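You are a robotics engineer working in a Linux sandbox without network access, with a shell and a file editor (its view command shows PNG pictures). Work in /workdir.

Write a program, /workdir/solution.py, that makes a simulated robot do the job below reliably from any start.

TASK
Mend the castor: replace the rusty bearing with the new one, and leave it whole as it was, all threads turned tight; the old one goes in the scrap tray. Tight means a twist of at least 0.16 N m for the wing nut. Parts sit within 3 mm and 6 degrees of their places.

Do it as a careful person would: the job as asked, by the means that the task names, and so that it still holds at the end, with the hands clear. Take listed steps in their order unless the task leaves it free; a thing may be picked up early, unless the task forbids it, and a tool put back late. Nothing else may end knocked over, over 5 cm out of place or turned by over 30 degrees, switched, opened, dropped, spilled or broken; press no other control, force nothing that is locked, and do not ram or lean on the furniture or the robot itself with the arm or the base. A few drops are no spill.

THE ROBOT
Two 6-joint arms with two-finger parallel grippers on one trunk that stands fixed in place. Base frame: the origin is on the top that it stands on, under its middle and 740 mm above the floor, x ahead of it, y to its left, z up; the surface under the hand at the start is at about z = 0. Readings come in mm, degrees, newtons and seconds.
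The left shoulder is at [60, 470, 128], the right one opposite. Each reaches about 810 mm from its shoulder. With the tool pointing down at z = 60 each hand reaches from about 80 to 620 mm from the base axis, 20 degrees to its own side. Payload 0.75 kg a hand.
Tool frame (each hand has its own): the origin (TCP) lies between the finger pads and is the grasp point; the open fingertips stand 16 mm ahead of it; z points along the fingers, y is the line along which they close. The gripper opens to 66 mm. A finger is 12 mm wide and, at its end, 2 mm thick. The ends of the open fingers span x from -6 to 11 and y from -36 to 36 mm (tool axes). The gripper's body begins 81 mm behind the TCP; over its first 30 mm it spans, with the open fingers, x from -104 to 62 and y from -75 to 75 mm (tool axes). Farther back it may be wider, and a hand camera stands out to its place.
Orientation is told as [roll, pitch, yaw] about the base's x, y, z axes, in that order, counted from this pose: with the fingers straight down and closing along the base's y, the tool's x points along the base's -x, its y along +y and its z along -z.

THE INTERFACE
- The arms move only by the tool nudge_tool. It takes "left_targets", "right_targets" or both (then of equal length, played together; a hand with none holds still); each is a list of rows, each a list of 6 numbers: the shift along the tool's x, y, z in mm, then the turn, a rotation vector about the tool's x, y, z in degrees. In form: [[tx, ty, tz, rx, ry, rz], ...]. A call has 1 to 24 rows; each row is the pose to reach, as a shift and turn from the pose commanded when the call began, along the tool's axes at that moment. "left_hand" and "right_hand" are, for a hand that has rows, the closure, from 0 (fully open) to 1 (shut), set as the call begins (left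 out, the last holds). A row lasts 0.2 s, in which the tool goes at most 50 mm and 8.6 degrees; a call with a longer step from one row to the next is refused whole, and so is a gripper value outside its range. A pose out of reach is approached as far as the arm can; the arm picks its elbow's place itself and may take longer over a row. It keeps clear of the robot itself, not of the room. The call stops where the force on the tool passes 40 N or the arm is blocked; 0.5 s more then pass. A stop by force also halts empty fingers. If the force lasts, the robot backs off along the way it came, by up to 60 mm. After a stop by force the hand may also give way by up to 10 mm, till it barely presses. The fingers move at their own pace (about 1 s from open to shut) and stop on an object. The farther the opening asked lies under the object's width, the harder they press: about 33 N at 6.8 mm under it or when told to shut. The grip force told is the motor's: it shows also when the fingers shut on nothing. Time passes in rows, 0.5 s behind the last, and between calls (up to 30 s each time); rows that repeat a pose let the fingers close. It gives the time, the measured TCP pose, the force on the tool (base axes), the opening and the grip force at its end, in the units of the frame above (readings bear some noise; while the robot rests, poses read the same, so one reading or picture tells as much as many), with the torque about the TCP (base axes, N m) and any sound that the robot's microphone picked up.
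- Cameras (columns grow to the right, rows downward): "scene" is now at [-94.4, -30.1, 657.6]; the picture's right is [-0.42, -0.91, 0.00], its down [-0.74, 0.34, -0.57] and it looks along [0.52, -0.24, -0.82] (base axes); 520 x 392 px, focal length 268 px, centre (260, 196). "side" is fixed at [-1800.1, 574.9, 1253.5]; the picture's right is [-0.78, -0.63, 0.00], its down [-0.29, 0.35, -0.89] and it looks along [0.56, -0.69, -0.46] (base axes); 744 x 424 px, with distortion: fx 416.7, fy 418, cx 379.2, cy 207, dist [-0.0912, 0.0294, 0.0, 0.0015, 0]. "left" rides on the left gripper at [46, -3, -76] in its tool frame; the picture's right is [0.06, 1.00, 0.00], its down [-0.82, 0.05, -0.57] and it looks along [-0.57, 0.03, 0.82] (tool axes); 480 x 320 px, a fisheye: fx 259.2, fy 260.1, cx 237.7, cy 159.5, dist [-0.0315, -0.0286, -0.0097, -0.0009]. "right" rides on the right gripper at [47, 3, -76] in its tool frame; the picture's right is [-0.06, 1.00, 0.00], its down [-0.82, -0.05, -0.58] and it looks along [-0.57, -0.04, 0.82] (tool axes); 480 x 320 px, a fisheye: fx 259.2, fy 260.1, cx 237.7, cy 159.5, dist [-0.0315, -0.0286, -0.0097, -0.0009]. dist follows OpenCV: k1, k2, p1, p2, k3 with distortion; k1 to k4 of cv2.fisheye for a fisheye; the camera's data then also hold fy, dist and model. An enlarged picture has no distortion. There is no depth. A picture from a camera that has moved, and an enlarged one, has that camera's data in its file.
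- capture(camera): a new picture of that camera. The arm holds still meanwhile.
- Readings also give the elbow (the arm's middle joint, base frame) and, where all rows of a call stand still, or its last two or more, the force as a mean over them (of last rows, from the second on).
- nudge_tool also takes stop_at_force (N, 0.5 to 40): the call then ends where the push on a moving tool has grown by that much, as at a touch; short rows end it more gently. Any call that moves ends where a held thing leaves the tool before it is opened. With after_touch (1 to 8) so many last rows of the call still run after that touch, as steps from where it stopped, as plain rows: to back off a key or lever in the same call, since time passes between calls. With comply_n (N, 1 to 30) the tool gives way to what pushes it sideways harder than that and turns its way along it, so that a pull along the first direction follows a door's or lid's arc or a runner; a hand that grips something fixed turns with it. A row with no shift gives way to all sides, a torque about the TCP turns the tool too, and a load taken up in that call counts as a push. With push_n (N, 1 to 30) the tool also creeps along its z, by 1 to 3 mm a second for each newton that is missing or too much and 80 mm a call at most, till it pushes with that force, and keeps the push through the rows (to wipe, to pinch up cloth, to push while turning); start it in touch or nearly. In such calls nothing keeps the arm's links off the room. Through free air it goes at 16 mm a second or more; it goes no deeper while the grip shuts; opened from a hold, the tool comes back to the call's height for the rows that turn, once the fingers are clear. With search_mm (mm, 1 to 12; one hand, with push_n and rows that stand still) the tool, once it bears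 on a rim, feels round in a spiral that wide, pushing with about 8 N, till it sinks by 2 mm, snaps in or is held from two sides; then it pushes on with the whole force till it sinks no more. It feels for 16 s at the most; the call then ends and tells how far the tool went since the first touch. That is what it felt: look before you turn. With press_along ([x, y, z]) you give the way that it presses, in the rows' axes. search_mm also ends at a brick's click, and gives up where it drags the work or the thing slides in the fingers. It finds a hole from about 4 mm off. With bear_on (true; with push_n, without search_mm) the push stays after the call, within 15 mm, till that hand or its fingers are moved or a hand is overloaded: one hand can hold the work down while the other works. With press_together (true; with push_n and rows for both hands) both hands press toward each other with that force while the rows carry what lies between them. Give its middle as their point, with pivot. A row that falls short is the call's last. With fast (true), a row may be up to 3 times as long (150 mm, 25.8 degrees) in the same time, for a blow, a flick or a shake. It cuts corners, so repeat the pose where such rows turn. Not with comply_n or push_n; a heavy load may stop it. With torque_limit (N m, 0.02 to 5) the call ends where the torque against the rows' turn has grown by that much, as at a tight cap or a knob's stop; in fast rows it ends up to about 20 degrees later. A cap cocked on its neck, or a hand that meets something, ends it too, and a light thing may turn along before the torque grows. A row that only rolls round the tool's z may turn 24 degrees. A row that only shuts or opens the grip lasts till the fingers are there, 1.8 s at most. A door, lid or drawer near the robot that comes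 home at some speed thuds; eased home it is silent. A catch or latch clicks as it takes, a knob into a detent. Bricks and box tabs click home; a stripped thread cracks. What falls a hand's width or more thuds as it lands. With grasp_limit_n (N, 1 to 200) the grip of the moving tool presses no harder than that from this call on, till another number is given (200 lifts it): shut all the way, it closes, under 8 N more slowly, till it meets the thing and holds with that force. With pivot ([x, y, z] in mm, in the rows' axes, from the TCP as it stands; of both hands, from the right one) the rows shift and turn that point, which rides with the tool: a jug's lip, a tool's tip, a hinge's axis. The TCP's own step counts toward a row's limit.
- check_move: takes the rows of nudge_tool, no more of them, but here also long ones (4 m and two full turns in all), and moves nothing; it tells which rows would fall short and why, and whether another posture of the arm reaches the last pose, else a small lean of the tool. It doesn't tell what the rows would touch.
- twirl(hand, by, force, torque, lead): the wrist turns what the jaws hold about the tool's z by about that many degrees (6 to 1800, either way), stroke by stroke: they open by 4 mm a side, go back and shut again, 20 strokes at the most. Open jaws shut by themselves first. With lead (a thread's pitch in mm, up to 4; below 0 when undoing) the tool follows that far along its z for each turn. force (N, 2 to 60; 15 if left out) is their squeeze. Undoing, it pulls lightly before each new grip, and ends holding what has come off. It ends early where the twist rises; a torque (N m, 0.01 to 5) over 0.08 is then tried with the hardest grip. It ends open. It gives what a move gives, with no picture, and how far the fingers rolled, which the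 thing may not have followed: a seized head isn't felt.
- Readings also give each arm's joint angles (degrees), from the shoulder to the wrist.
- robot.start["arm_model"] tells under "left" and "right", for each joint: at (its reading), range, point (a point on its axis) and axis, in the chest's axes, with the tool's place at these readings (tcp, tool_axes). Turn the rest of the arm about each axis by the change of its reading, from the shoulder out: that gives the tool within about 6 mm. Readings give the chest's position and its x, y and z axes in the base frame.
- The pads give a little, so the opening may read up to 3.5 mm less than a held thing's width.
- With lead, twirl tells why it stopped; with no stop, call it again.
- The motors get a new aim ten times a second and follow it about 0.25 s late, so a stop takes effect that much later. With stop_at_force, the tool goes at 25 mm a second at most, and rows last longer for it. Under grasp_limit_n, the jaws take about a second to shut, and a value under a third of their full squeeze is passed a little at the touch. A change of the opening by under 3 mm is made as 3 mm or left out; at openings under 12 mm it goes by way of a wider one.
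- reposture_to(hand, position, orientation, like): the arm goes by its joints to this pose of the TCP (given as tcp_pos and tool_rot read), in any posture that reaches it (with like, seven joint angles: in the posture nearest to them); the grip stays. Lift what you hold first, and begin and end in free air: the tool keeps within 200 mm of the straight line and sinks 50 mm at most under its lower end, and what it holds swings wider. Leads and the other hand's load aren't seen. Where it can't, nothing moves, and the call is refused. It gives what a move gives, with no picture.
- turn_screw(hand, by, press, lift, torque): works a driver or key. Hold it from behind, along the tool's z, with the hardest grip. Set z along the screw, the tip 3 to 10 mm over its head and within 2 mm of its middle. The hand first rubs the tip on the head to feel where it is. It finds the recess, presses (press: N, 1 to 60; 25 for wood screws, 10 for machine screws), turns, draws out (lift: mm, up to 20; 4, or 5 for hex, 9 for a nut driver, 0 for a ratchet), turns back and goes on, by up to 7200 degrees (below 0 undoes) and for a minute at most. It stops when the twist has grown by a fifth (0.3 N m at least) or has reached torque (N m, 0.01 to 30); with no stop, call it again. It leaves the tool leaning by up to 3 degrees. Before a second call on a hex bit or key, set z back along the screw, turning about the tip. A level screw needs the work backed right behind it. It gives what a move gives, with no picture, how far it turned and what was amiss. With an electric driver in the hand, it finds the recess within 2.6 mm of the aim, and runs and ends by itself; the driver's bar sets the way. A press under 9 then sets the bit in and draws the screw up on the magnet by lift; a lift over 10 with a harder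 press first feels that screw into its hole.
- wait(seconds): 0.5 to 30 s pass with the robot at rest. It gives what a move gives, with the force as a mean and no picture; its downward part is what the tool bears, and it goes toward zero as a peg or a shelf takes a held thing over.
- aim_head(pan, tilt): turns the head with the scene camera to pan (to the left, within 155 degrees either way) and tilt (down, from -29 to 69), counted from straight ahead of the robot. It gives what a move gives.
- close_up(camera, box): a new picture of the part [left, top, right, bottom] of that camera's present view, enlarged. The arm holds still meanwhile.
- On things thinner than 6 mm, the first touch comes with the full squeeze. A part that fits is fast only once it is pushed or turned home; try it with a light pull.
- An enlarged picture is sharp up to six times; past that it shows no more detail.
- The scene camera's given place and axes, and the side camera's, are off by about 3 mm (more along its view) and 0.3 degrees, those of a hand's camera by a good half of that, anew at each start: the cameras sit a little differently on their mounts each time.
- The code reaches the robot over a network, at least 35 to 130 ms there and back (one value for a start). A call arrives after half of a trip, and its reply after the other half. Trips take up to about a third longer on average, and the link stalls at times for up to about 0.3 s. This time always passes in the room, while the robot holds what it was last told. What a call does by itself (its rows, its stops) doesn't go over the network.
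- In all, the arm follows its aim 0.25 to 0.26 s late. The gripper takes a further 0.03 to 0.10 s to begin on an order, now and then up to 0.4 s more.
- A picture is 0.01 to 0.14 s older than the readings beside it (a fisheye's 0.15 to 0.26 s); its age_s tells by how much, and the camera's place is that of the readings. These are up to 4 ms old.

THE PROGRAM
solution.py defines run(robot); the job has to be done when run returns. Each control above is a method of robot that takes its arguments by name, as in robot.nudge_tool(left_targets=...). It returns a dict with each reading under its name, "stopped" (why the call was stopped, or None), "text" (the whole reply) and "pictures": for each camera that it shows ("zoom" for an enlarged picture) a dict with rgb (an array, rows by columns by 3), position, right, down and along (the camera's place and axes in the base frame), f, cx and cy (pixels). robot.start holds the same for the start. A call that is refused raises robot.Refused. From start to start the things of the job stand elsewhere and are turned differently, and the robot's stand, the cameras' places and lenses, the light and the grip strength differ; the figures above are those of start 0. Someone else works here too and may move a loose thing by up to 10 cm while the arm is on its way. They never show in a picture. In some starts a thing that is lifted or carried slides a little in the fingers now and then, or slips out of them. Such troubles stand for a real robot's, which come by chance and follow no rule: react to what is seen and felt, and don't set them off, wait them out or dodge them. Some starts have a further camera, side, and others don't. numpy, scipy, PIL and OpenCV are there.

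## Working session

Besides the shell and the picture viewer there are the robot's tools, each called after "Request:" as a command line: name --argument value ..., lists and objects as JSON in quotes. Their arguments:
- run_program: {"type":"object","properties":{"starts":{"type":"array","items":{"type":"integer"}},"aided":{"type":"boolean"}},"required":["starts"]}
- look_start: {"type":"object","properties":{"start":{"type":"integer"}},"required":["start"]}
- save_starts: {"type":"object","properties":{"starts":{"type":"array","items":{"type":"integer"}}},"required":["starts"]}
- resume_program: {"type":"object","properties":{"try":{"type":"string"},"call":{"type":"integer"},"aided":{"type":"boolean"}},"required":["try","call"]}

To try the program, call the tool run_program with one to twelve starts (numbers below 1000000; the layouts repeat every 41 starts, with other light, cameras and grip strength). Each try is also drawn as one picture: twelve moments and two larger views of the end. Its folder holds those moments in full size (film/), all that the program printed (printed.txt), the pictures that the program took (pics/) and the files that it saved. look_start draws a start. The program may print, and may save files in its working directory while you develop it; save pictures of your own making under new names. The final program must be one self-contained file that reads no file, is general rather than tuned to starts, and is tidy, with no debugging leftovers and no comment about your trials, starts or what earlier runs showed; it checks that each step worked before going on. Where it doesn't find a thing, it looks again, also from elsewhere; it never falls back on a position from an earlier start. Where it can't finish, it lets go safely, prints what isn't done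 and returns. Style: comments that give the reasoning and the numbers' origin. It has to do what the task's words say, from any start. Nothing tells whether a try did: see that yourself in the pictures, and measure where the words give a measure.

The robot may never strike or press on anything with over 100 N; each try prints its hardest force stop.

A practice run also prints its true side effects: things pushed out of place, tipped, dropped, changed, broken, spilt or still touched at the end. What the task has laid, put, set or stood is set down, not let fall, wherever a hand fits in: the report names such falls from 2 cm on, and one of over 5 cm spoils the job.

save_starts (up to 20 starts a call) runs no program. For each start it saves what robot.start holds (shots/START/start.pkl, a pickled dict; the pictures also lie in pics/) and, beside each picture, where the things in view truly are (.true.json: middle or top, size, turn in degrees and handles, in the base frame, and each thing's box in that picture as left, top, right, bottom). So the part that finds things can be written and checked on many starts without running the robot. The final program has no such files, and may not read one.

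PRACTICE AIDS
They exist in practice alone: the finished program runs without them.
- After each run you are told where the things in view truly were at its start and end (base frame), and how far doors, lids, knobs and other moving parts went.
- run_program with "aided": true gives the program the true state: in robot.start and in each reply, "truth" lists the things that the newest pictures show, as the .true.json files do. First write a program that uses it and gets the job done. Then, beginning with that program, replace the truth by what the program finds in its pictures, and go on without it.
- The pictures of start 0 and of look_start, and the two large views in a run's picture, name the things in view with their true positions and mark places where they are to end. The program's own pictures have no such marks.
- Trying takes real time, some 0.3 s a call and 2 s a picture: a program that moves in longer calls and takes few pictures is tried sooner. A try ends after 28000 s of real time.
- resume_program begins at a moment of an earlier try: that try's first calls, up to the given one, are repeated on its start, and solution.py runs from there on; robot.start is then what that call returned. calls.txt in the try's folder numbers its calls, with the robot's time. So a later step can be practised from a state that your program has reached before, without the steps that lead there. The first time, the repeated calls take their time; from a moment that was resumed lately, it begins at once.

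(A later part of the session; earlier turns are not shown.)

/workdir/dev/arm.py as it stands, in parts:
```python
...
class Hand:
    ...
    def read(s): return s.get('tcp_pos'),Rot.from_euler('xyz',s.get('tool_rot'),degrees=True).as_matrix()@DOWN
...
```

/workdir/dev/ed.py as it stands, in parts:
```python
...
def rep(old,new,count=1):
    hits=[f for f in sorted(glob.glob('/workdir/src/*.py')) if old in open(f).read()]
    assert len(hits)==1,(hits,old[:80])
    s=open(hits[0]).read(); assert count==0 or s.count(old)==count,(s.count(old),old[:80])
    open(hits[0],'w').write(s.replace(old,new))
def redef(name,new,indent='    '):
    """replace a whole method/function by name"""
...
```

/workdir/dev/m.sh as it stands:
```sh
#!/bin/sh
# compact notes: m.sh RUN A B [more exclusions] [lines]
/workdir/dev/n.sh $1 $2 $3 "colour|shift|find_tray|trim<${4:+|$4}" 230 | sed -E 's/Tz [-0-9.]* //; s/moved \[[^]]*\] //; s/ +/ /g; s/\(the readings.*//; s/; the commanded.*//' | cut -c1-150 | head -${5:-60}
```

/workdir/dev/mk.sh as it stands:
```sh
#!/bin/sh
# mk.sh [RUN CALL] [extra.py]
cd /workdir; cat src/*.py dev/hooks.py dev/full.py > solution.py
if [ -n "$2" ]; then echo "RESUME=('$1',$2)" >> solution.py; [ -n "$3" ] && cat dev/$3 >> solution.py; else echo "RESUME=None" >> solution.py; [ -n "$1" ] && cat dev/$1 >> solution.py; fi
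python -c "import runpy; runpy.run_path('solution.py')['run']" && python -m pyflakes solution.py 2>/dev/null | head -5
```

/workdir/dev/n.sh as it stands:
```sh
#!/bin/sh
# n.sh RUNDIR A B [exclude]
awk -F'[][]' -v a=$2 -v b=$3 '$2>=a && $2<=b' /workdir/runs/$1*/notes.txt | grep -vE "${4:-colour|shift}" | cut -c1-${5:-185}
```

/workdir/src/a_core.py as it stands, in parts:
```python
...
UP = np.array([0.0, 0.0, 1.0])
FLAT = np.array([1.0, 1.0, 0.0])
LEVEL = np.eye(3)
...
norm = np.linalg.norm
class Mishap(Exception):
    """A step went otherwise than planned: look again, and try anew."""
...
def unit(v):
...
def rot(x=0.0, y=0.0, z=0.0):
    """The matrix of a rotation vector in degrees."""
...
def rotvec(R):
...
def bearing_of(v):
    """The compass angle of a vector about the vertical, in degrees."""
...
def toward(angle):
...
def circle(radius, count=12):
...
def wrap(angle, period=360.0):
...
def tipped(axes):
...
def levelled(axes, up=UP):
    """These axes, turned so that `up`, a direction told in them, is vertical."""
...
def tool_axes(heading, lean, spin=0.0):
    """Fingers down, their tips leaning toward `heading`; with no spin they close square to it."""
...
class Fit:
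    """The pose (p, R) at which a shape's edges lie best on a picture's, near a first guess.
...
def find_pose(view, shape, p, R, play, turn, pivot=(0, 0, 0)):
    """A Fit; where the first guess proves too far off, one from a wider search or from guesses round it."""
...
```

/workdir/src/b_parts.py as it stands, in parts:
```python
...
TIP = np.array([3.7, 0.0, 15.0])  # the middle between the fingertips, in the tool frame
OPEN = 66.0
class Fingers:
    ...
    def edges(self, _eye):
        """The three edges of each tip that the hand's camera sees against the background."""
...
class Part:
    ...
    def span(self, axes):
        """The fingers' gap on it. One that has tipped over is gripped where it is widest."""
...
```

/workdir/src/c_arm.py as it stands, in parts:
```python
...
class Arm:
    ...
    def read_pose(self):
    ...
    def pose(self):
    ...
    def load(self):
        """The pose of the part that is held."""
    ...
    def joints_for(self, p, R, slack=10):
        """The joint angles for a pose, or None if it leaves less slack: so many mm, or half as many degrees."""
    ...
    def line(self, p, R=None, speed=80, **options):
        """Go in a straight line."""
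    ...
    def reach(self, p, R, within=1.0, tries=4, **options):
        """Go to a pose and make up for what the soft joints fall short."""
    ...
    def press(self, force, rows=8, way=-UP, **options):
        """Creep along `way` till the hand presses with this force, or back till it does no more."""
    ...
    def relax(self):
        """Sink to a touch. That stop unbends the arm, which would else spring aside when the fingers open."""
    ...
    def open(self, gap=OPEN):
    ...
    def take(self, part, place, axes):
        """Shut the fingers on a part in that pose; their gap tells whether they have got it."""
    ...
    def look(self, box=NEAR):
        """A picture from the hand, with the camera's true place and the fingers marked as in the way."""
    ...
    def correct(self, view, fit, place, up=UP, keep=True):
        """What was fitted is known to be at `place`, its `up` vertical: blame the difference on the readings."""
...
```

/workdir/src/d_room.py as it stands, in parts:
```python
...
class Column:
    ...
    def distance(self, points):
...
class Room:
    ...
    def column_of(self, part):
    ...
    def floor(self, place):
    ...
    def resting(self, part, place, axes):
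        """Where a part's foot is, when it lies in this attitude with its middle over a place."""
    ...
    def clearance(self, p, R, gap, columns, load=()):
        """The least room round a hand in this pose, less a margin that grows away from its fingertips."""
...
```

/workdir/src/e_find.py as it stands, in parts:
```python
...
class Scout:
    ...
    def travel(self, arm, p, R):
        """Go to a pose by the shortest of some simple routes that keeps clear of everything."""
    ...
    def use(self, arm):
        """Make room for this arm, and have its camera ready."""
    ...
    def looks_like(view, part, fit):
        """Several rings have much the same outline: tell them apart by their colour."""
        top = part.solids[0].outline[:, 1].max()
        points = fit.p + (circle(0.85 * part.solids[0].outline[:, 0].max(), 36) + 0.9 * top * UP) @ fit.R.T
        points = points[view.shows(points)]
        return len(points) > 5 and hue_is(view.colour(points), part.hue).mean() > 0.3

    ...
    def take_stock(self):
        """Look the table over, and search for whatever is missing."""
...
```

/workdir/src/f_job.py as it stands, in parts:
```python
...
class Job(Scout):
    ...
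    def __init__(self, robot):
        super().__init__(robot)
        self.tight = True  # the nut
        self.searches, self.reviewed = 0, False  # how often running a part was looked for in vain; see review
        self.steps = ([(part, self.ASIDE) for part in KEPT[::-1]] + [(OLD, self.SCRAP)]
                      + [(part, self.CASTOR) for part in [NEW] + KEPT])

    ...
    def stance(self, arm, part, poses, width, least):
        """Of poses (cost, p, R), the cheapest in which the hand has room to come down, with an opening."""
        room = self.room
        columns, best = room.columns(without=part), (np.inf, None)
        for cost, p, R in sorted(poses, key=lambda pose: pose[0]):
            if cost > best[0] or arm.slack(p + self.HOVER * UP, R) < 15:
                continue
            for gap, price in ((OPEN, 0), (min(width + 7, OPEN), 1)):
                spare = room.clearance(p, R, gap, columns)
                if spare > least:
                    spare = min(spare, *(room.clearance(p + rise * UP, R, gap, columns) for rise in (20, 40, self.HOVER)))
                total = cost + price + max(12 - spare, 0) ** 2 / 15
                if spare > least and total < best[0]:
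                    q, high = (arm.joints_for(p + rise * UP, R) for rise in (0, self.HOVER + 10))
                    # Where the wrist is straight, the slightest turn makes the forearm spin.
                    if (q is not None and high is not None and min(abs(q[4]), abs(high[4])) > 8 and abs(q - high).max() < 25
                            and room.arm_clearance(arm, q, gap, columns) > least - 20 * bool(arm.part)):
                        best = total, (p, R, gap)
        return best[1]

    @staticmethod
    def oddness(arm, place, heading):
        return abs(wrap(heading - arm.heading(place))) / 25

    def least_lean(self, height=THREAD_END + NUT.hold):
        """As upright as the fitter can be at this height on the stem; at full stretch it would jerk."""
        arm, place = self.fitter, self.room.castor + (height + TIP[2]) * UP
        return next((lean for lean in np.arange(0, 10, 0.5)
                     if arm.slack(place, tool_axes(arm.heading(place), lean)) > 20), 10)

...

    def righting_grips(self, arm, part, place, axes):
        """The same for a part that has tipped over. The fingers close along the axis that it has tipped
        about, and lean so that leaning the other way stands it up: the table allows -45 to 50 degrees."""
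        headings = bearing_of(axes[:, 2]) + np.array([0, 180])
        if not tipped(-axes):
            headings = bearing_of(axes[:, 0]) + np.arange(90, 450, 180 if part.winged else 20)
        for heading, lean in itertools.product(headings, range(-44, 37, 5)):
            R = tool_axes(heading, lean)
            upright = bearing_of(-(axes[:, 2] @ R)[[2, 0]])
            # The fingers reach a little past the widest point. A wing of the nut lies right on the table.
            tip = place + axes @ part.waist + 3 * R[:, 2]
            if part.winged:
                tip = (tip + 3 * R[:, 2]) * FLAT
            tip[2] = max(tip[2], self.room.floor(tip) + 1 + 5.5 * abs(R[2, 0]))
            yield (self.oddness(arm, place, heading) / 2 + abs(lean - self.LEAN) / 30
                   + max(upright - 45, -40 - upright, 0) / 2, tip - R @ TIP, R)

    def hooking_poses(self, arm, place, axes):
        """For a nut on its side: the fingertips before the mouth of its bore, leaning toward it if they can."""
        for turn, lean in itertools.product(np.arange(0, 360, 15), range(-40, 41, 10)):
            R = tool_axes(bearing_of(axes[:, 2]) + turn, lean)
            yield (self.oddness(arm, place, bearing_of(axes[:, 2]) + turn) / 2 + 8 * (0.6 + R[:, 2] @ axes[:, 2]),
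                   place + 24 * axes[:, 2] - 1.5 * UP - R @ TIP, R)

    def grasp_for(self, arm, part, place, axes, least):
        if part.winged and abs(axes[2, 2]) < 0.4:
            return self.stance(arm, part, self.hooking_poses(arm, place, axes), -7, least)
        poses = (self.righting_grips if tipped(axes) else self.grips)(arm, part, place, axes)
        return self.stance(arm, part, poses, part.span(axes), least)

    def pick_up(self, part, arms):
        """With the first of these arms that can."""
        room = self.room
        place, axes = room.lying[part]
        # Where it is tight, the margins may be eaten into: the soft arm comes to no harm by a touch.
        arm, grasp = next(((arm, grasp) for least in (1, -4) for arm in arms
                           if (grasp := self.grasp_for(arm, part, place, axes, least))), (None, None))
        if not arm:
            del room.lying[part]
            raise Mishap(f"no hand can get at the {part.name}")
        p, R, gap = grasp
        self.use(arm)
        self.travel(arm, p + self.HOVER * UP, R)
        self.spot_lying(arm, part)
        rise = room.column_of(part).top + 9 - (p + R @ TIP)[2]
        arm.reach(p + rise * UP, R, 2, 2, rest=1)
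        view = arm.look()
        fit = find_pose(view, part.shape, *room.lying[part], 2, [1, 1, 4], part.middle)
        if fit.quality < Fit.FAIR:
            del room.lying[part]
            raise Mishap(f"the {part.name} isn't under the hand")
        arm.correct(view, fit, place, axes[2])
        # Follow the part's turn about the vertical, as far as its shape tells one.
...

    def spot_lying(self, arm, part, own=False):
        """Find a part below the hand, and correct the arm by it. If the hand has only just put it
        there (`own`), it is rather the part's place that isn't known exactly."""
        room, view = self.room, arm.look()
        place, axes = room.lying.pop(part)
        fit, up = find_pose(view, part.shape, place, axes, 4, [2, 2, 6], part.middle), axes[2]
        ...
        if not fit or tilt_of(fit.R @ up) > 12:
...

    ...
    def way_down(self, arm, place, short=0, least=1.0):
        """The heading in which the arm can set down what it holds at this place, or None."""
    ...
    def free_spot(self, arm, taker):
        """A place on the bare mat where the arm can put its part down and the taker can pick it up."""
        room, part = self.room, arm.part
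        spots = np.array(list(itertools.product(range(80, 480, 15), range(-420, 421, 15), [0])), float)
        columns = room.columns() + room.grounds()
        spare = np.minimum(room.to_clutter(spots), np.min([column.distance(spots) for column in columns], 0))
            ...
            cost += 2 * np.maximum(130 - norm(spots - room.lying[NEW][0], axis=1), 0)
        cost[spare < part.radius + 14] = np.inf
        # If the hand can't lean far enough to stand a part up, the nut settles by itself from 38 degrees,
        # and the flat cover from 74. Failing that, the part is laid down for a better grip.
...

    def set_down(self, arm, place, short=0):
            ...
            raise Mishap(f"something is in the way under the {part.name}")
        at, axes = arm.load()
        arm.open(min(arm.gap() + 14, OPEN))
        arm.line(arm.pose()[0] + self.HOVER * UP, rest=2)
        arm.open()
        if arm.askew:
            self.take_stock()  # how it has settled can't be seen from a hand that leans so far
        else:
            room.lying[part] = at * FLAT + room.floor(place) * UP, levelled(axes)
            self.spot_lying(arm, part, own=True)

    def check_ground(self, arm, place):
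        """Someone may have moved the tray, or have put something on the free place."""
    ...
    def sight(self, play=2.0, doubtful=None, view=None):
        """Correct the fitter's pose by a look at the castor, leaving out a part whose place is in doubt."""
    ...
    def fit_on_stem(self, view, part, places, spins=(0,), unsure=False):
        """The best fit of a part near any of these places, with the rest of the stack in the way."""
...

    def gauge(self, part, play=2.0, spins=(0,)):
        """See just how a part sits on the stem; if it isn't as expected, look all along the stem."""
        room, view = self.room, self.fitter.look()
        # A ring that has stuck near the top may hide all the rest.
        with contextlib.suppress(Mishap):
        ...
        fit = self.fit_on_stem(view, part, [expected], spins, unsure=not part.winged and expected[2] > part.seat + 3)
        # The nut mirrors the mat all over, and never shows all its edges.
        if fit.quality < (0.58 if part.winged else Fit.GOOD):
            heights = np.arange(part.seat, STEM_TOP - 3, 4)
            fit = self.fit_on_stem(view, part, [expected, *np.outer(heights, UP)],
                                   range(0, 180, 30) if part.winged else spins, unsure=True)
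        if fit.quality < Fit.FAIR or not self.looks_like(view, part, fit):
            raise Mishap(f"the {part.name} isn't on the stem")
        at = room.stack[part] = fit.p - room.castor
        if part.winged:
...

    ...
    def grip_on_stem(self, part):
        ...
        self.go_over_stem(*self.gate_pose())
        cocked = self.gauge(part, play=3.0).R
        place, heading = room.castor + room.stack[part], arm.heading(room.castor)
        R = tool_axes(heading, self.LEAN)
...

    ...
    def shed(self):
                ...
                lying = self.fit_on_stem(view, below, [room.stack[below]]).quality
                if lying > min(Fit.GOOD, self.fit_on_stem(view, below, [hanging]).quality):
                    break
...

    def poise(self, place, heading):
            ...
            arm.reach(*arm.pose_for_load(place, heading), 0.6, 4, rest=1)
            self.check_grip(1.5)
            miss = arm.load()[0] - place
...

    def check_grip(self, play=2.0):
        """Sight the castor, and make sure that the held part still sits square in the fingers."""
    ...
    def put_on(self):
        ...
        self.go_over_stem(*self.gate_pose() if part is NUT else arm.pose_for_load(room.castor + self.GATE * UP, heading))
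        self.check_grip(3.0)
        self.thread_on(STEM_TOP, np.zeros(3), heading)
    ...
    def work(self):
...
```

```bash
cd /workdir; cp -r src dev/src_bak4; cat dev/ed.py; cat > /tmp/e.py <<'E'
from ed import *
F='f_job.py'
rep('e_find.py','''        top = part.solids[0].outline[:, 1].max()
        points = fit.p + (circle(0.85 * part.solids[0].outline[:, 0].max(), 36) + 0.9 * top * UP) @ fit.R.T
''','''        radius, top = part.solids[0].outline.max(0)
        # The end that faces down would mirror the mat.
        points = fit.p + (circle(0.85 * radius, 36) + (0.9 if fit.R[2, 2] > -0.3 else 0.1) * top * UP) @ fit.R.T
''')
rep(F,'''        self.steps = (''','''        self.failed = []  # poses over the table in which a part could not be taken or put down
        self.steps = (''')
rep(F,'''        columns, best = room.columns(without=part), (np.inf, None)
        for cost, p, R in sorted(poses, key=lambda pose: pose[0]):
''','''        columns, best = room.columns(without=part), (np.inf, None)
        poses = [(cost + 15 * sum(norm(rotvec(R.T @ tried)) < 25 for tried in self.failures(p)), p, R) for cost, p, R in poses]
        for cost, p, R in sorted(poses, key=lambda pose: pose[0]):
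''')
rep(F,'''    @staticmethod
    def oddness(''','''    def failures(self, place):
        """The hand's attitudes in the tries that went wrong over this place."""
        return [R for p, R in self.failed if norm((p - place) * FLAT) < 35]

    @staticmethod
    def oddness(''')
a=open('/workdir/src/'+F).read()
i=a.index('    def righting_grips('); j=a.index('    def spot_lying(')
a=a[:i]+'''    def righting_grips(self, arm, part, place, axes):
        """The same for a part that has tipped over. The fingers close along the axis that it has tipped
        about, and lean so that leaning the other way stands it up: the table allows -45 to 50 degrees."""
        headings = bearing_of(axes[:, 2]) + np.array([0, 180])
        if not tipped(-axes):
            headings = bearing_of(axes[:, 0]) + np.arange(90, 450, 180 if part.winged else 20)
        for heading, lean in itertools.product(headings, range(-44, 37, 5)):
            R = tool_axes(heading, lean)
            upright = bearing_of(-(axes[:, 2] @ R)[[2, 0]])
            # The fingers reach a little past the widest point; the nut's wings are taken down on the table.
            tip = place + axes @ part.waist + 3 * R[:, 2]
            if part.winged:
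                tip = (tip + 3 * R[:, 2]) * FLAT
            tip[2] = max(tip[2], self.room.floor(tip) + 1 + 5.5 * abs(R[2, 0]))
            yield (self.oddness(arm, place, heading) / 2 + abs(lean - self.LEAN) / 30
                   + max(upright - 45, -40 - upright, 0) / 2, tip - R @ TIP, R)

    def hooking_poses(self, arm, place, axes):
        """For a nut on its side: the fingertips before the mouth of its bore, leaning toward it if they can."""
        for turn, lean in itertools.product(np.arange(0, 360, 15), range(-40, 41, 10)):
            R = tool_axes(bearing_of(axes[:, 2]) + turn, lean)
            yield (self.oddness(arm, place, bearing_of(axes[:, 2]) + turn) / 2 + 8 * (0.6 + R[:, 2] @ axes[:, 2]),
                   place + 24 * axes[:, 2] - 1.5 * UP - R @ TIP, R)

    def grasp_for(self, arm, part, place, axes, least):
        """How the arm can get hold of a part: a pose, an opening, and what to do there. Or None."""
        if part.winged and abs(axes[2, 2]) < 0.4:
            stance = self.stance(arm, part, self.hooking_poses(arm, place, axes), 0, least)
            return stance and (*stance[:2], 0, self.tip_up_nut)
        poses = (self.righting_grips if tipped(axes) else self.grips)(arm, part, place, axes)
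        stance = self.stance(arm, part, poses, part.span(axes), least)
        return stance and (*stance, self.lift)

    def drag_for(self, arm, part, place, axes, least):
        """The same for dragging it out of a tight place, with the shut fingertips on its middle."""
        top = (place + axes @ part.middle) * FLAT + (place + part.corners @ axes.T)[:, 2].max() * UP
        poses = [(self.oddness(arm, place, heading) + lean / 10, top - tool_axes(heading, lean) @ TIP, tool_axes(heading, lean))
                 for heading in arm.heading(place) + np.arange(-105, 106, 15) for lean in (0, 10, 20)]
        stance = self.stance(arm, part, poses, 0, least)
        return stance and (*stance[:2], 0, self.drag)

    def pick_up(self, part, arms):
        """With the first of these arms that can; or only move it so that it can be picked up next time."""
        room = self.room
        place, axes = room.lying[part]
        planners = [self.grasp_for, self.drag_for][::-1 if len(self.failures(place)) % 3 == 2 else 1]
        # Where it is tight, the margins may be eaten into: the soft arm comes to no harm by a touch.
        arm, plan = next(((arm, plan) for least, planner, arm in itertools.product((1, -4), planners, arms)
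                          if (plan := planner(arm, part, place, axes, least))), (None, None))
        if not arm:
            del room.lying[part]
            raise Mishap(f"no hand can get at the {part.name}")
        p, R, gap, action = plan
        self.failed.append((p, R))
        self.use(arm)
        self.travel(arm, p + self.HOVER * UP, R)
        self.spot_lying(arm, part)
        rise = room.column_of(part).top + 9 - (p + R @ TIP)[2]
        arm.reach(p + rise * UP, R, 2, 2, rest=1)
        view = arm.look()
        fit = find_pose(view, part.shape, *room.lying[part], 2, [1, 1, 4], part.middle)
        if fit.quality < Fit.FAIR:
            del room.lying[part]
            raise Mishap(f"the {part.name} isn't under the hand")
        arm.correct(view, fit, place, axes[2])
        # Follow the part's turn about the vertical, as far as its shape tells one.
        planned, axes = axes, levelled(fit.R, axes[2])
        if part.winged or tipped(axes) and tipped(-axes):
            telling = 0 if part.winged else 2
            turn = rot(z=wrap(bearing_of(axes[:, telling]) - bearing_of(planned[:, telling]), 180))
            p, R = place + turn @ (p - place), turn @ R
        if gap < OPEN:
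            arm.open(gap)
        arm.reach(p + rise * UP, R, 1.2, 3)
        arm.reach(p, R, 1.0, 3)
        action(arm, part, place, axes)
        self.failed.pop()

    def lift(self, arm, part, place, axes):
        arm.take(part, place, axes)
        del self.room.lying[part]
        arm.line(arm.pose()[0] + self.HOVER * UP)

    def tip_up_nut(self, arm, part, place, axes):
        """Lift the nut's top end over the rim of its foot: it is past its balance at 38 degrees."""
        start, ahead = arm.pose()[0], -unit(axes[:, 2] * FLAT)
        for forward, rise in ((10, 0), (21, 8), (33, 16)):
            arm.line(start + forward * ahead + rise * UP, speed=25)
        self.leave_lying(arm, part, place + 12 * ahead, rot(z=bearing_of(axes[:, 0])))

    def drag(self, arm, part, place, axes):
        """Hook the fingertips into the bore, and go the way that ends with the most room round the part."""
        room, (p, R), middle = self.room, arm.pose(), place + axes @ part.middle
        columns, worth = room.columns(without=part), {}
        beside = [column for column in columns if column.top > room.floor(middle) + 1]
        for angle, length in itertools.product(range(0, 360, 15), (25, 45, 70)):
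            steps = np.outer(np.linspace(0, length, 6), toward(angle))
            spare = np.min([room.to_bulk(middle + steps)] + [c.distance(middle * FLAT + steps) for c in beside], 0)
            hand = [room.clearance(p + step, R, 0, columns) for step in steps]
            if (spare.min() > min(spare[0], part.radius) - 2 and min(hand) > min(hand[0], 2) - 2
                    and arm.joints_for(p + steps[-1] + self.HOVER * UP, R) is not None):
                worth[angle, length] = min(spare[-1], 60) - length / 10
        if not worth:
            raise Mishap(f"the {part.name} is hemmed in")
        angle, length = max(worth, key=worth.get)
        arm.press(3, rows=5)
        arm.line(arm.pose()[0] + length * toward(angle), speed=30, push_n=3, press_along=(-UP @ arm.read_pose()[1]).tolist())
        self.leave_lying(arm, part, middle + (arm.pose()[0] - p) * FLAT, axes)

    def leave_lying(self, arm, part, middle, axes):
        """Take the hand up from a part that should now lie so, and see how it does."""
        arm.line(arm.pose()[0] + self.HOVER * UP, rest=2)
        arm.open()
        self.room.lying[part] = self.room.resting(part, middle, axes), axes
        self.spot_lying(arm, part, own=True)

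'''+a[j:]
open('/workdir/src/'+F,'w').write(a)
rep(F,'''            for gap, price in ((OPEN, 0), (min(width + 7, OPEN), 1)):''','''            for gap, price in ((OPEN, 0), (min(width + 7, OPEN), 1)) if width else ((0, 0),):''')
rep(F,'''        cost[spare < part.radius + 14] = np.inf
''','''        cost += 200 * np.array([len(self.failures(spot)) for spot in spots])
        cost[spare < part.radius + 14] = np.inf
''')
rep(F,'''        self.use(arm)
        self.travel(arm, p + (self.HOVER + 10) * UP, R)
        self.check_ground(arm, place)
''','''        self.failed.append((p, R))
        self.use(arm)
        self.travel(arm, p + (self.HOVER + 10) * UP, R)
        self.check_ground(arm, place)
''')
rep(F,'''        at, axes = arm.load()
        arm.open(min(arm.gap() + 14, OPEN))
        arm.line(arm.pose()[0] + self.HOVER * UP, rest=2)
        arm.open()
        if arm.askew:
            self.take_stock()  # how it has settled can't be seen from a hand that leans so far
        else:
            room.lying[part] = at * FLAT + room.floor(place) * UP, levelled(axes)
            self.spot_lying(arm, part, own=True)
''','''        self.failed.pop()
        at, axes = arm.load()
        arm.open(min(arm.gap() + 14, OPEN))
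        if not arm.askew:
            return self.leave_lying(arm, part, at, levelled(axes))
        arm.line(arm.pose()[0] + self.HOVER * UP, rest=2)
        arm.open()
        return self.take_stock()  # how it has settled can't be seen from a hand that leans so far
''')
rep(F,'''        room, part = self.room, arm.part
        heading = self.way_down(arm, place, short)
''','''        part, heading = arm.part, self.way_down(arm, place, short)
''')
rep(F,'''if lying > min(Fit.GOOD, self.fit_on_stem(view, below, [hanging]).quality):''','''if lying > min(Fit.GOOD, self.fit_on_stem(view, below, [hanging]).quality + 0.15):''')
rep(F,'''    def gauge(self, part, play=2.0, spins=(0,)):
        """See just how a part sits on the stem; if it isn't as expected, look all along the stem."""
        room, view = self.room, self.fitter.look()
''','''    def gauge(self, part, play=2.0, spins=(0,), lost=False):
        """See just how a part sits on the stem; if it isn't as expected, look all along the stem."""
        room, view = self.room, self.fitter.look()
        clear = 0.58 if part.winged else Fit.GOOD  # the nut mirrors the mat all over, and never shows all its edges
''')
rep(F,'''        # The nut mirrors the mat all over, and never shows all its edges.
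        if fit.quality < (0.58 if part.winged else Fit.GOOD):
''','''        if fit.quality < clear:
''')
rep(F,'''        if fit.quality < Fit.FAIR or not self.looks_like(view, part, fit):
            raise Mishap(f"the {part.name} isn't on the stem")
''','''        # The ring below could pass for a lost one, so that needs a clear case.
        if fit.quality < (clear if lost else Fit.FAIR) or not self.looks_like(view, part, fit):
            raise Mishap(f"the {part.name} isn't on the stem")
''')
rep(F,'''                self.gauge(part, play=3.0)
            except Mishap:''','''                self.gauge(part, play=3.0, lost=True)
            except Mishap:''')
redef(F,'check_grip','''    def check_grip(self):
        """A picture from the fitter, which has to show that the held part still sits square in the fingers."""
        arm = self.fitter
        view = next((view for _ in range(2) if (view := arm.look()).load_seen), None)
        arm.askew |= view is None
        if arm.askew:
            raise Mishap(f"the {arm.part.name} has turned in the fingers")
        return view
''')
rep(F,'self.check_grip(1.5)','self.sight(1.5, view=self.check_grip())')
rep(F,'self.check_grip(3.0)','self.sight(3.0, view=self.check_grip())')
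E
cd dev; PYTHONPATH=$PYTHONPATH:. python /tmp/e.py; cd ..; dev/mk.sh; grep -n "def thread_on" -A22 dev/src_bak3/f_job.py | grep -n -i "sight\|check"
```

```text
import glob
def rep(old,new,count=1):
    hits=[f for f in sorted(glob.glob('/workdir/src/*.py')) if old in open(f).read()]
    assert len(hits)==1,(hits,old[:80])
    s=open(hits[0]).read(); assert count==0 or s.count(old)==count,(s.count(old),old[:80])
    open(hits[0],'w').write(s.replace(old,new))
def redef(name,new,indent='    '):
    """replace a whole method/function by name"""
    import re
    pat=re.compile(r'^(?:%s@\w+\n)?%sdef %s\(.*?(?=^%s(?:def |@|# -----|class )|^\S|\Z)'%(indent,indent,name,indent),re.S|re.M)
    hits=[(f,m) for f in sorted(glob.glob('/workdir/src/*.py')) for m in pat.finditer(open(f).read())]
    assert len(hits)==1,(name,[h[0] for h in hits])
    f,m=hits[0]; s=open(f).read(); tail=m.group(0)[len(m.group(0).rstrip('\n')):]
    open(f,'w').write(s[:m.start()]+(new.strip('\n')+tail if new else '')+s[m.end():])
13:403-                self.sight()Traceback (most recent call last):
  File "/tmp/e.py", line 3, in <module>
    rep('e_find.py','''        top = part.solids[0].outline[:, 1].max()
    ~~~^^^^^^^^^^^^^^^^^^^^^^^^^^^^^^^^^^^^^^^^^^^^^^^^^^^^^^^^^^^^^^^^
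            points = fit.p + (circle(0.85 * part.solids[0].outline[:, 0].max(), 36) + 0.9 * top * UP) @ fit.R.T
            ^^^^^^^^^^^^^^^^^^^^^^^^^^^^^^^^^^^^^^^^^^^^^^^^^^^^^^^^^^^^^^^^^^^^^^^^^^^^^^^^^^^^^^^^^^^^^^^^^^^
    ...<2 lines>...
            points = fit.p + (circle(0.85 * radius, 36) + (0.9 if fit.R[2, 2] > -0.3 else 0.1) * top * UP) @ fit.R.T
            ^^^^^^^^^^^^^^^^^^^^^^^^^^^^^^^^^^^^^^^^^^^^^^^^^^^^^^^^^^^^^^^^^^^^^^^^^^^^^^^^^^^^^^^^^^^^^^^^^^^^^^^^
    ''')
    ^^^^
  File "/workdir/dev/ed.py", line 4, in rep
    assert len(hits)==1,(hits,old[:80])
           ^^^^^^^^^^^^
AssertionError: ([], 'e_find.py')
```

```bash
cd /workdir; python - <<'E'
s=open('/tmp/e.py').read()
s=s.replace("from ed import *","import ed\nrep=lambda f,a,b: ed.rep(a,b)\nredef=lambda f,a,b: ed.redef(a,b)")
s=s.replace("""        action(arm, part, place, axes)
        self.failed.pop()
""","""        action(arm, part, place, axes)
""").replace("""        del self.room.lying[part]
        arm.line(arm.pose()[0] + self.HOVER * UP)
""","""        del self.room.lying[part], self.failed[-1]
        arm.line(arm.pose()[0] + self.HOVER * UP)
""")
s+='''
rep(F,"""                arm.relax()
                self.check_grip()
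""","""                arm.relax()
                view = self.check_grip()
                with contextlib.suppress(Mishap):  # a wide part that has sunk far hides the castor
                    self.sight(view=view)
""")
'''
open('/tmp/e.py','w').write(s)
E
cd dev; PYTHONPATH=$PYTHONPATH:. python /tmp/e.py; cd ..; dev/mk.sh; cat dev/x_one.py; sed -i 's/for a,x in zip(J.arms,d\[.arms.\]): vars(a).update(x)/&/' dev/full.py; dev/mk.sh 068_start129 437 x_one.py
```

```text
def main(J):
    J.steps=J.steps[:1]; J.work()
```

Request:
resume_program --try "068_start129" --call 437 --aided true

```text
start 129: the program ran to its end; ended at 785 s after 54 calls; force stops 1, the hardest at 42 N; side effects: none; picture: runs/069_start129/film.png
truly, at the start (base frame, mm): new bearing middle [217.0, 66.0, 5.0], turned 87.0 degrees; top race middle [350.0, 70.0, 141.0], turned -90.0 degrees; dust cover middle [350.0, 70.0, 151.0], turned -90.0 degrees; red bumper middle [350.0, 70.0, 168.0], turned -90.0 degrees; thick washer middle [350.0, 70.0, 190.0], turned -90.0 degrees; wing nut middle [350.0, 70.0, 206.0], turned -90.0 degrees; rusty bearing middle [350.0, 70.0, 133.0], turned -90.0 degrees; castor scrap top [198.0, -42.0, 4.0], turned 97.0 degrees; valve ball middle [410.0, -650.0, 44.0], turned -90.0 degrees; green pump head middle [277.0, -660.0, 14.0], turned -90.0 degrees; pump spring middle [410.0, -705.0, 34.0], turned -90.0 degrees; leaflet middle [530.0, -251.0, 133.0], turned -110.0 degrees; scrap tray middle [198.0, -42.0, 14.0], turned 97.0 degrees; screw collar middle [290.0, -745.0, 14.0], turned -90.0 degrees; draining block middle [410.0, -735.0, 20.0], turned -90.0 degrees; pump plunger middle [410.0, -760.0, 41.0], turned -90.0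 degrees
truly, at the end (base frame, mm): 
Putting the top race on the castor: stopped in row 3 (left hand): the force on the tool passed its limit at 42 N (the readings are from after the stop); the commanded pose is now the measured one
left [] calls 491 pics 9 real 77 cpu 3
```

```bash
cd /workdir; dev/m.sh 069_start129 437 475 "fit" 40; grep -E "gauge<let_go" runs/069*/notes.txt | cut -c1-200
```

```text
[437] == STEP top race lying -> on the castor t 699 cpu 1
[438] l swing<travel 18 tip [294. 159.3 64.1] F [-1. 1. 3.] gap 65.60 j7 69 
[440] l line<reach 7 tip [294.4 157. 17. ] F [ 2. -2. 4.] gap 65.60 j7 79 
[442] l open<pick_up 1 tip [296.4 157.8 17.3] F [ 1. -0. 6.] gap 65.60 j7 79 
[444] l line<reach 3 tip [291.5 155.9 9.4] F [-9. 8. 22.] gap 64.30 j7 82 
[445] STOP stopped in row 3 (left hand): the force on the tool passed its limit at 42 N 
[446] l line<withdraw 6 tip [289.7 157.2 57.4] F [-1. 0. -7.] gap 65.60 j7 68 
[446] == STEP top race lying -> on the castor t 712 cpu 1
[447] l swing<travel 8 tip [207.3 190.3 69.6] F [ 4. -8. -1.] gap 65.60 j7 82 
[448] l swing<travel 21 tip [253.2 189.1 48.3] F [-5. 6. -1.] gap 65.60 j7 -38 
[449] l swing<travel 16 tip [292.9 156.7 61.7] F [-8. 6. -1.] gap 65.60 j7 -104 
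[451] l line<reach 7 tip [295.4 153.7 17.5] F [ 1. -2. 4.] gap 65.60 j7 -109 
[454] l open<pick_up 1 tip [292.1 158.6 13.9] F [ 0. -1. 2.] gap 65.60 j7 -109 
[457] l line<reach 3 tip [293.3 156.7 4. ] F [ 4. -1. 11.] gap 63.40 j7 -110 
[460] l take<lift 1 tip [290.2 159.1 4. ] F [-6. 10. 18.] gap 53.60 j7 -110 
[461] l line<lift 6 tip [289.3 158.8 55.4] F [ 0. 0. -7.] gap 53.60 j7 -105 
[461] == STEP top race held -> on the castor t 739 cpu 2
[462] l swing<travel 21 tip [285.1 141.4 249. ] F [ 2. 1. -7.] gap 53.60 j7 -1 
[463] l swing<travel 2 tip [286.1 140.4 258.8] F [-0. 0. -6.] gap 53.60 j7 2 
[464] l swing<travel 10 tip [338. 66.1 250.7] F [-6. 10. -8.] gap 53.60 j7 2 
[467] l line<reach 6 tip [343.9 69.5 218.9] F [ 8. -12. 2.] gap 53.60 j7 2 
[491]   fit 8 gauge<let_go top race q 0.93 moved [-0.6  1.  -0.1  0.5  0.4  0. ] p [341.4  70.8 138.7] tilt 0.7 TRUE [476.0, 352.0, 4.0] 0.00 -50.00 0
```

```bash
cd /workdir; cat > dev/x_drag.py <<'E'
def main(J):
    J.steps=J.steps[:1]; p=J.room.lying[J.steps[0][0]][0]; J.failed=[(p,LEVEL)]*2; J.work()
E
dev/mk.sh 068_start129 437 x_drag.py
```

```text
(no output)
```

Request:
resume_program --try "068_start129" --call 437 --aided true

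```text
start 129: the program ran to its end; ended at 784 s after 57 calls; force stops 0; side effects: none; picture: runs/070_start129/film.png
truly, at the start (base frame, mm): new bearing middle [217.0, 66.0, 5.0], turned 87.0 degrees; top race middle [350.0, 70.0, 141.0], turned -90.0 degrees; dust cover middle [350.0, 70.0, 151.0], turned -90.0 degrees; red bumper middle [350.0, 70.0, 168.0], turned -90.0 degrees; thick washer middle [350.0, 70.0, 190.0], turned -90.0 degrees; wing nut middle [350.0, 70.0, 206.0], turned -90.0 degrees; rusty bearing middle [350.0, 70.0, 133.0], turned -90.0 degrees; castor scrap top [198.0, -42.0, 4.0], turned 97.0 degrees; valve ball middle [410.0, -650.0, 44.0], turned -90.0 degrees; green pump head middle [277.0, -660.0, 14.0], turned -90.0 degrees; pump spring middle [410.0, -705.0, 34.0], turned -90.0 degrees; leaflet middle [530.0, -251.0, 133.0], turned -110.0 degrees; scrap tray middle [198.0, -42.0, 14.0], turned 97.0 degrees; screw collar middle [290.0, -745.0, 14.0], turned -90.0 degrees; draining block middle [410.0, -735.0, 20.0], turned -90.0 degrees; pump plunger middle [410.0, -760.0, 41.0], turned -90.0 degrees
truly, at the end (base frame, mm): 
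left [] calls 494 pics 11 real 79 cpu 3
```

```bash
cd /workdir; dev/m.sh 070_start129 437 470 "" 40; dev/mk.sh 068_start123 392 x_one.py
```

```text
[437] == STEP top race lying -> on the castor t 699 cpu 0
[438] l swing<travel 17 tip [294.8 158.7 69.9] F [ 2. -0. 5.] gap 65.60 j7 58 
[439] fit 0 spot_lying<pick_up top race q 0.89 p [291.9 158.7 0.5] tilt 1.3 TRUE [476.0, 352.0, 4.0] 0.00 -50.00 0
[440] l line<reach 7 tip [293.7 156.7 16.9] F [ 1. -3. 4.] gap 65.60 j7 59 
[441] fit 1 pick_up<advance top race q 0.93 p [292.5 157.5 0.5] tilt 0.4 TRUE [476.0, 352.0, 4.0] 0.00 -50.00 0
[442] l open<pick_up 1 tip [294.4 157.3 15.6] F [ 1. -2. 3.] gap 0.00 j7 59 
[447] l press<drag 5 tip [293.8 156.2 8.4] F [ 0. -3. 8.] gap 0.00 j7 58 3
[448] l line<drag 18 tip [278.4 215.2 7.8] F [ 4. -8. 6.] gap 0.00 j7 57 3
[449] l line<leave_lying 9 tip [274.2 225.4 56.4] F [-1. -0. -6.] gap 0.00 j7 53 
[450] l open<leave_lying 1 tip [275.9 224.5 58. ] F [ 0. 0. -4.] gap 65.60 j7 53 
[451] fit 2 spot_lying<leave_lying top race q 0.84 p [278.7 219.2 -0.1] tilt 0.4 TRUE [476.0, 352.0, 4.0] 0.00 -50.00 0
[451] == STEP top race lying -> on the castor t 722 cpu 1
[452] l swing<travel 11 tip [279.3 222. 60. ] F [-4. 7. -1.] gap 65.60 j7 95 
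[453] fit 3 spot_lying<pick_up top race q 0.82 p [278.4 218.9 -1. ] tilt 0.5 TRUE [476.0, 352.0, 4.0] 0.00 -50.00 0
[454] l line<reach 7 tip [280.5 217.9 16.5] F [ 2. -1. 4.] gap 65.60 j7 100 
[456] fit 4 pick_up<advance top race q 0.92 p [277.3 218.4 0.4] tilt 0.5 TRUE [476.0, 352.0, 4.0] 0.00 -50.00 0
[460] l line<reach 4 tip [278.5 219. 3.1] F [-1. -0. 10.] gap 65.00 j7 100 
[461] l take<lift 1 tip [279.2 217.3 2.9] F [-1. -2. 11.] gap 54.50 j7 100 
[462] l line<lift 6 tip [276.3 221.2 57.2] F [-1. 0. -7.] gap 54.50 j7 95 
[462] == STEP top race held -> on the castor t 738 cpu 2
[463] l swing<travel 21 tip [288.8 143.6 250.7] F [-1. -0. -7.] gap 54.50 j7 2 
[464] l swing<travel 1 tip [289.3 142.9 256. ] F [ 1. -3. -4.] gap 54.50 j7 2 
[465] l swing<travel 10 tip [341.7 68.2 246.9] F [ -8. 11. -10.] gap 54.50 j7 1 
[466] fit 5 check_load<check_grip top race q 0.90 p [341.2 68.5 243.9] tilt 0.1 TRUE [476.0, 352.0, 4.0] 0.00 -50.00 0
[466] fit 5 sight<put_on Turned q 0.77 p [341.8 72.3 0. ] tilt 0.4
[467] l line<reach 5 tip [345. 66.4 222.1] F [ 7. -13. 4.] gap 54.50 j7 1 
[470] fit 6 check_load<check_grip top race q 0.91 p [341.5 70.4 219.1] tilt 0.8 TRUE [476.0, 352.0, 4.0] 0.00 -50.00 0
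[470] fit 6 sight<poise Turned q 0.79 p [342.1 69.2 0. ] tilt 0.0
```

Request:
resume_program --try "068_start123" --call 392 --aided true

```text
start 123: the program ran to its end; ended at 854 s after 136 calls; force stops 0; side effects: castor ring was dropped, not set down; castor bumper was dropped, not set down; castor race was dropped, not set down; castor ring old was dropped, not set down; picture: runs/071_start123/film.png
truly, at the start (base frame, mm): new bearing middle [234.0, -193.0, 5.0], turned 34.0 degrees; top race middle [300.0, -30.0, 141.0], turned -90.0 degrees; dust cover middle [300.0, -30.0, 151.0], turned -90.0 degrees; red bumper middle [300.0, -30.0, 168.0], turned -90.0 degrees; thick washer middle [300.0, -30.0, 190.0], turned -90.0 degrees; wing nut middle [300.0, -30.0, 206.0], turned -90.0 degrees; rusty bearing middle [300.0, -30.0, 133.0], turned -90.0 degrees; castor scrap top [280.0, -330.0, 4.0], turned -90.0 degrees; figure nine tile middle [270.0, 485.0, 29.0], turned -90.0 degrees; figure one tile middle [355.0, 485.0, 29.0], turned -90.0 degrees; letter o tile middle [270.0, 415.0, 29.0], turned -90.0 degrees; letter i tile middle [270.0, 555.0, 29.0], turned -90.0 degrees; letter y tile middle [185.0, 485.0, 29.0], turned -90.0 degrees; tile stand middle [270.0, 485.0, 8.0], turned -90.0 degrees; rupee tile middle [185.0, 415.0, 29.0], turned -90.0 degrees; letter p tile middle [185.0, 555.0, 29.0], turned -90.0 degrees
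truly, at the end (base frame, mm): new bearing middle [300.0, -29.0, 133.0], turned 44.0 degrees; top race middle [30.0, -105.0, 28.0], turned -38.0 degrees; dust cover middle [94.0, -27.0, 6.0], turned -84.0 degrees; steel sleeve middle [95.0, -118.0, 15.0], turned -76.0 degrees; red bumper middle [160.0, -119.0, 11.0], turned -113.0 degrees; thick washer middle [-5.0, -176.0, 3.0], turned 91.0 degrees; wing nut middle [174.0, -27.0, 12.0], turned 75.0 degrees; rusty bearing middle [283.0, -330.0, 9.0], turned -46.0 degrees; castor scrap top [286.0, -331.0, 4.0], turned -90.0 degrees; letter o tile middle [270.0, 415.0, 29.0], turned -90.0 degrees; rupee tile middle [185.0, 415.0, 29.0], turned -90.0 degrees; figure nine tile middle [270.0, 485.0, 29.0], turned -90.0 degrees; letter y tile middle [185.0, 485.0, 29.0], turned -90.0 degrees; tile stand middle [270.0, 485.0, 8.0], turned -90.0 degrees; figure one tile middle [355.0, 485.0, 29.0], turned -90.0 degrees; scrap tray middle [286.0, -331.0, 14.0], turned -90.0 degrees
Putting the new bearing on the castor: the fingers are 0 mm apart on the new bearing
Putting the new bearing on the castor: no hand can get at the new bearing
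left [] calls 528 pics 25 real 205 cpu 9
```

```bash
cd /workdir; grep -E "STEP|MISHAP|drag" runs/071_start123/notes.txt | cut -c1-130; dev/mk.sh 068_start126 985
```

```text
[392] == STEP new bearing lying -> on the castor t 617 cpu 1
[406] !! MISHAP the fingers are 0 mm apart on the new bearing take<lift<pick_up<advance
[407] == STEP new bearing lying -> on the castor t 635 cpu 1
[407] !! MISHAP no hand can get at the new bearing pick_up<advance<persist<work
[407] == STEP new bearing lost -> on the castor t 635 cpu 1
[413] == STEP new bearing lying -> on the castor t 643 cpu 3
[428] == STEP new bearing held -> on the castor t 665 cpu 3
[440] == STEP new bearing lying -> on the castor t 683 cpu 5
[449] == STEP new bearing held -> on the castor t 699 cpu 5
[468] == STEP new bearing lying -> on the castor t 744 cpu 8
[480] == STEP new bearing held -> on the castor t 761 cpu 8
```

Request:
resume_program --try "068_start126" --call 985 --aided true

```text
start 126: the program ran to its end; ended at 2093 s after 282 calls; force stops 2, the hardest at 49 N; side effects: none; picture: runs/072_start126/film.png
truly, at the start (base frame, mm): new bearing middle [170.0, -10.0, 5.0], turned 173.0 degrees; top race middle [350.0, 70.0, 141.0], turned -90.0 degrees; dust cover middle [350.0, 70.0, 151.0], turned -90.0 degrees; steel sleeve middle [350.0, 70.0, 172.0], turned -90.0 degrees; red bumper middle [350.0, 70.0, 168.0], turned -90.0 degrees; thick washer middle [350.0, 70.0, 190.0], turned -90.0 degrees; wing nut middle [350.0, 70.0, 206.0], turned -90.0 degrees; rusty bearing middle [350.0, 70.0, 133.0], turned -90.0 degrees; castor scrap top [293.0, -207.0, 4.0], turned 140.0 degrees; letter o tile middle [320.0, 515.0, 29.0], turned -90.0 degrees; rupee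 tile middle [235.0, 515.0, 29.0], turned -90.0 degrees; figure nine tile middle [320.0, 585.0, 29.0], turned -90.0 degrees; letter y tile middle [235.0, 585.0, 29.0], turned -90.0 degrees; figure one tile middle [405.0, 585.0, 29.0], turned -90.0 degrees; tile stand middle [320.0, 585.0, 8.0], turned -90.0 degrees; letter i tile middle [320.0, 655.0, 29.0], turned -90.0 degrees
truly, at the end (base frame, mm): new bearing middle [351.0, 69.0, 133.0], turned 144.0 degrees; top race middle [350.0, 69.0, 141.0], turned -118.0 degrees; dust cover middle [350.0, 70.0, 151.0], turned -82.0 degrees; steel sleeve middle [350.0, 71.0, 172.0], turned 154.0 degrees; red bumper middle [350.0, 71.0, 168.0], turned -165.0 degrees; thick washer middle [350.0, 71.0, 190.0], turned -89.0 degrees; wing nut middle [350.0, 70.0, 206.0], turned -56.0 degrees; rusty bearing middle [288.0, -207.0, 9.0], turned -100.0 degrees; castor scrap top [294.0, -208.0, 4.0], turned 139.0 degrees; rupee tile middle [235.0, 515.0, 29.0], turned -90.0 degrees; letter o tile middle [320.0, 515.0, 29.0], turned -90.0 degrees; letter y tile middle [235.0, 585.0, 29.0], turned -90.0 degrees; scrap tray middle [294.0, -208.0, 14.0], turned 139.0 degrees; figure nine tile middle [320.0, 585.0, 29.0], turned -90.0 degrees; tile stand middle [320.0, 585.0, 8.0], turned -90.0 degrees; figure one tile middle [405.0, 585.0, 29.0], turned -90.0 degrees
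The castor is mended, and the rusty bearing lies in the scrap tray.
left [] calls 1267 pics 52 real 416 cpu 50
```

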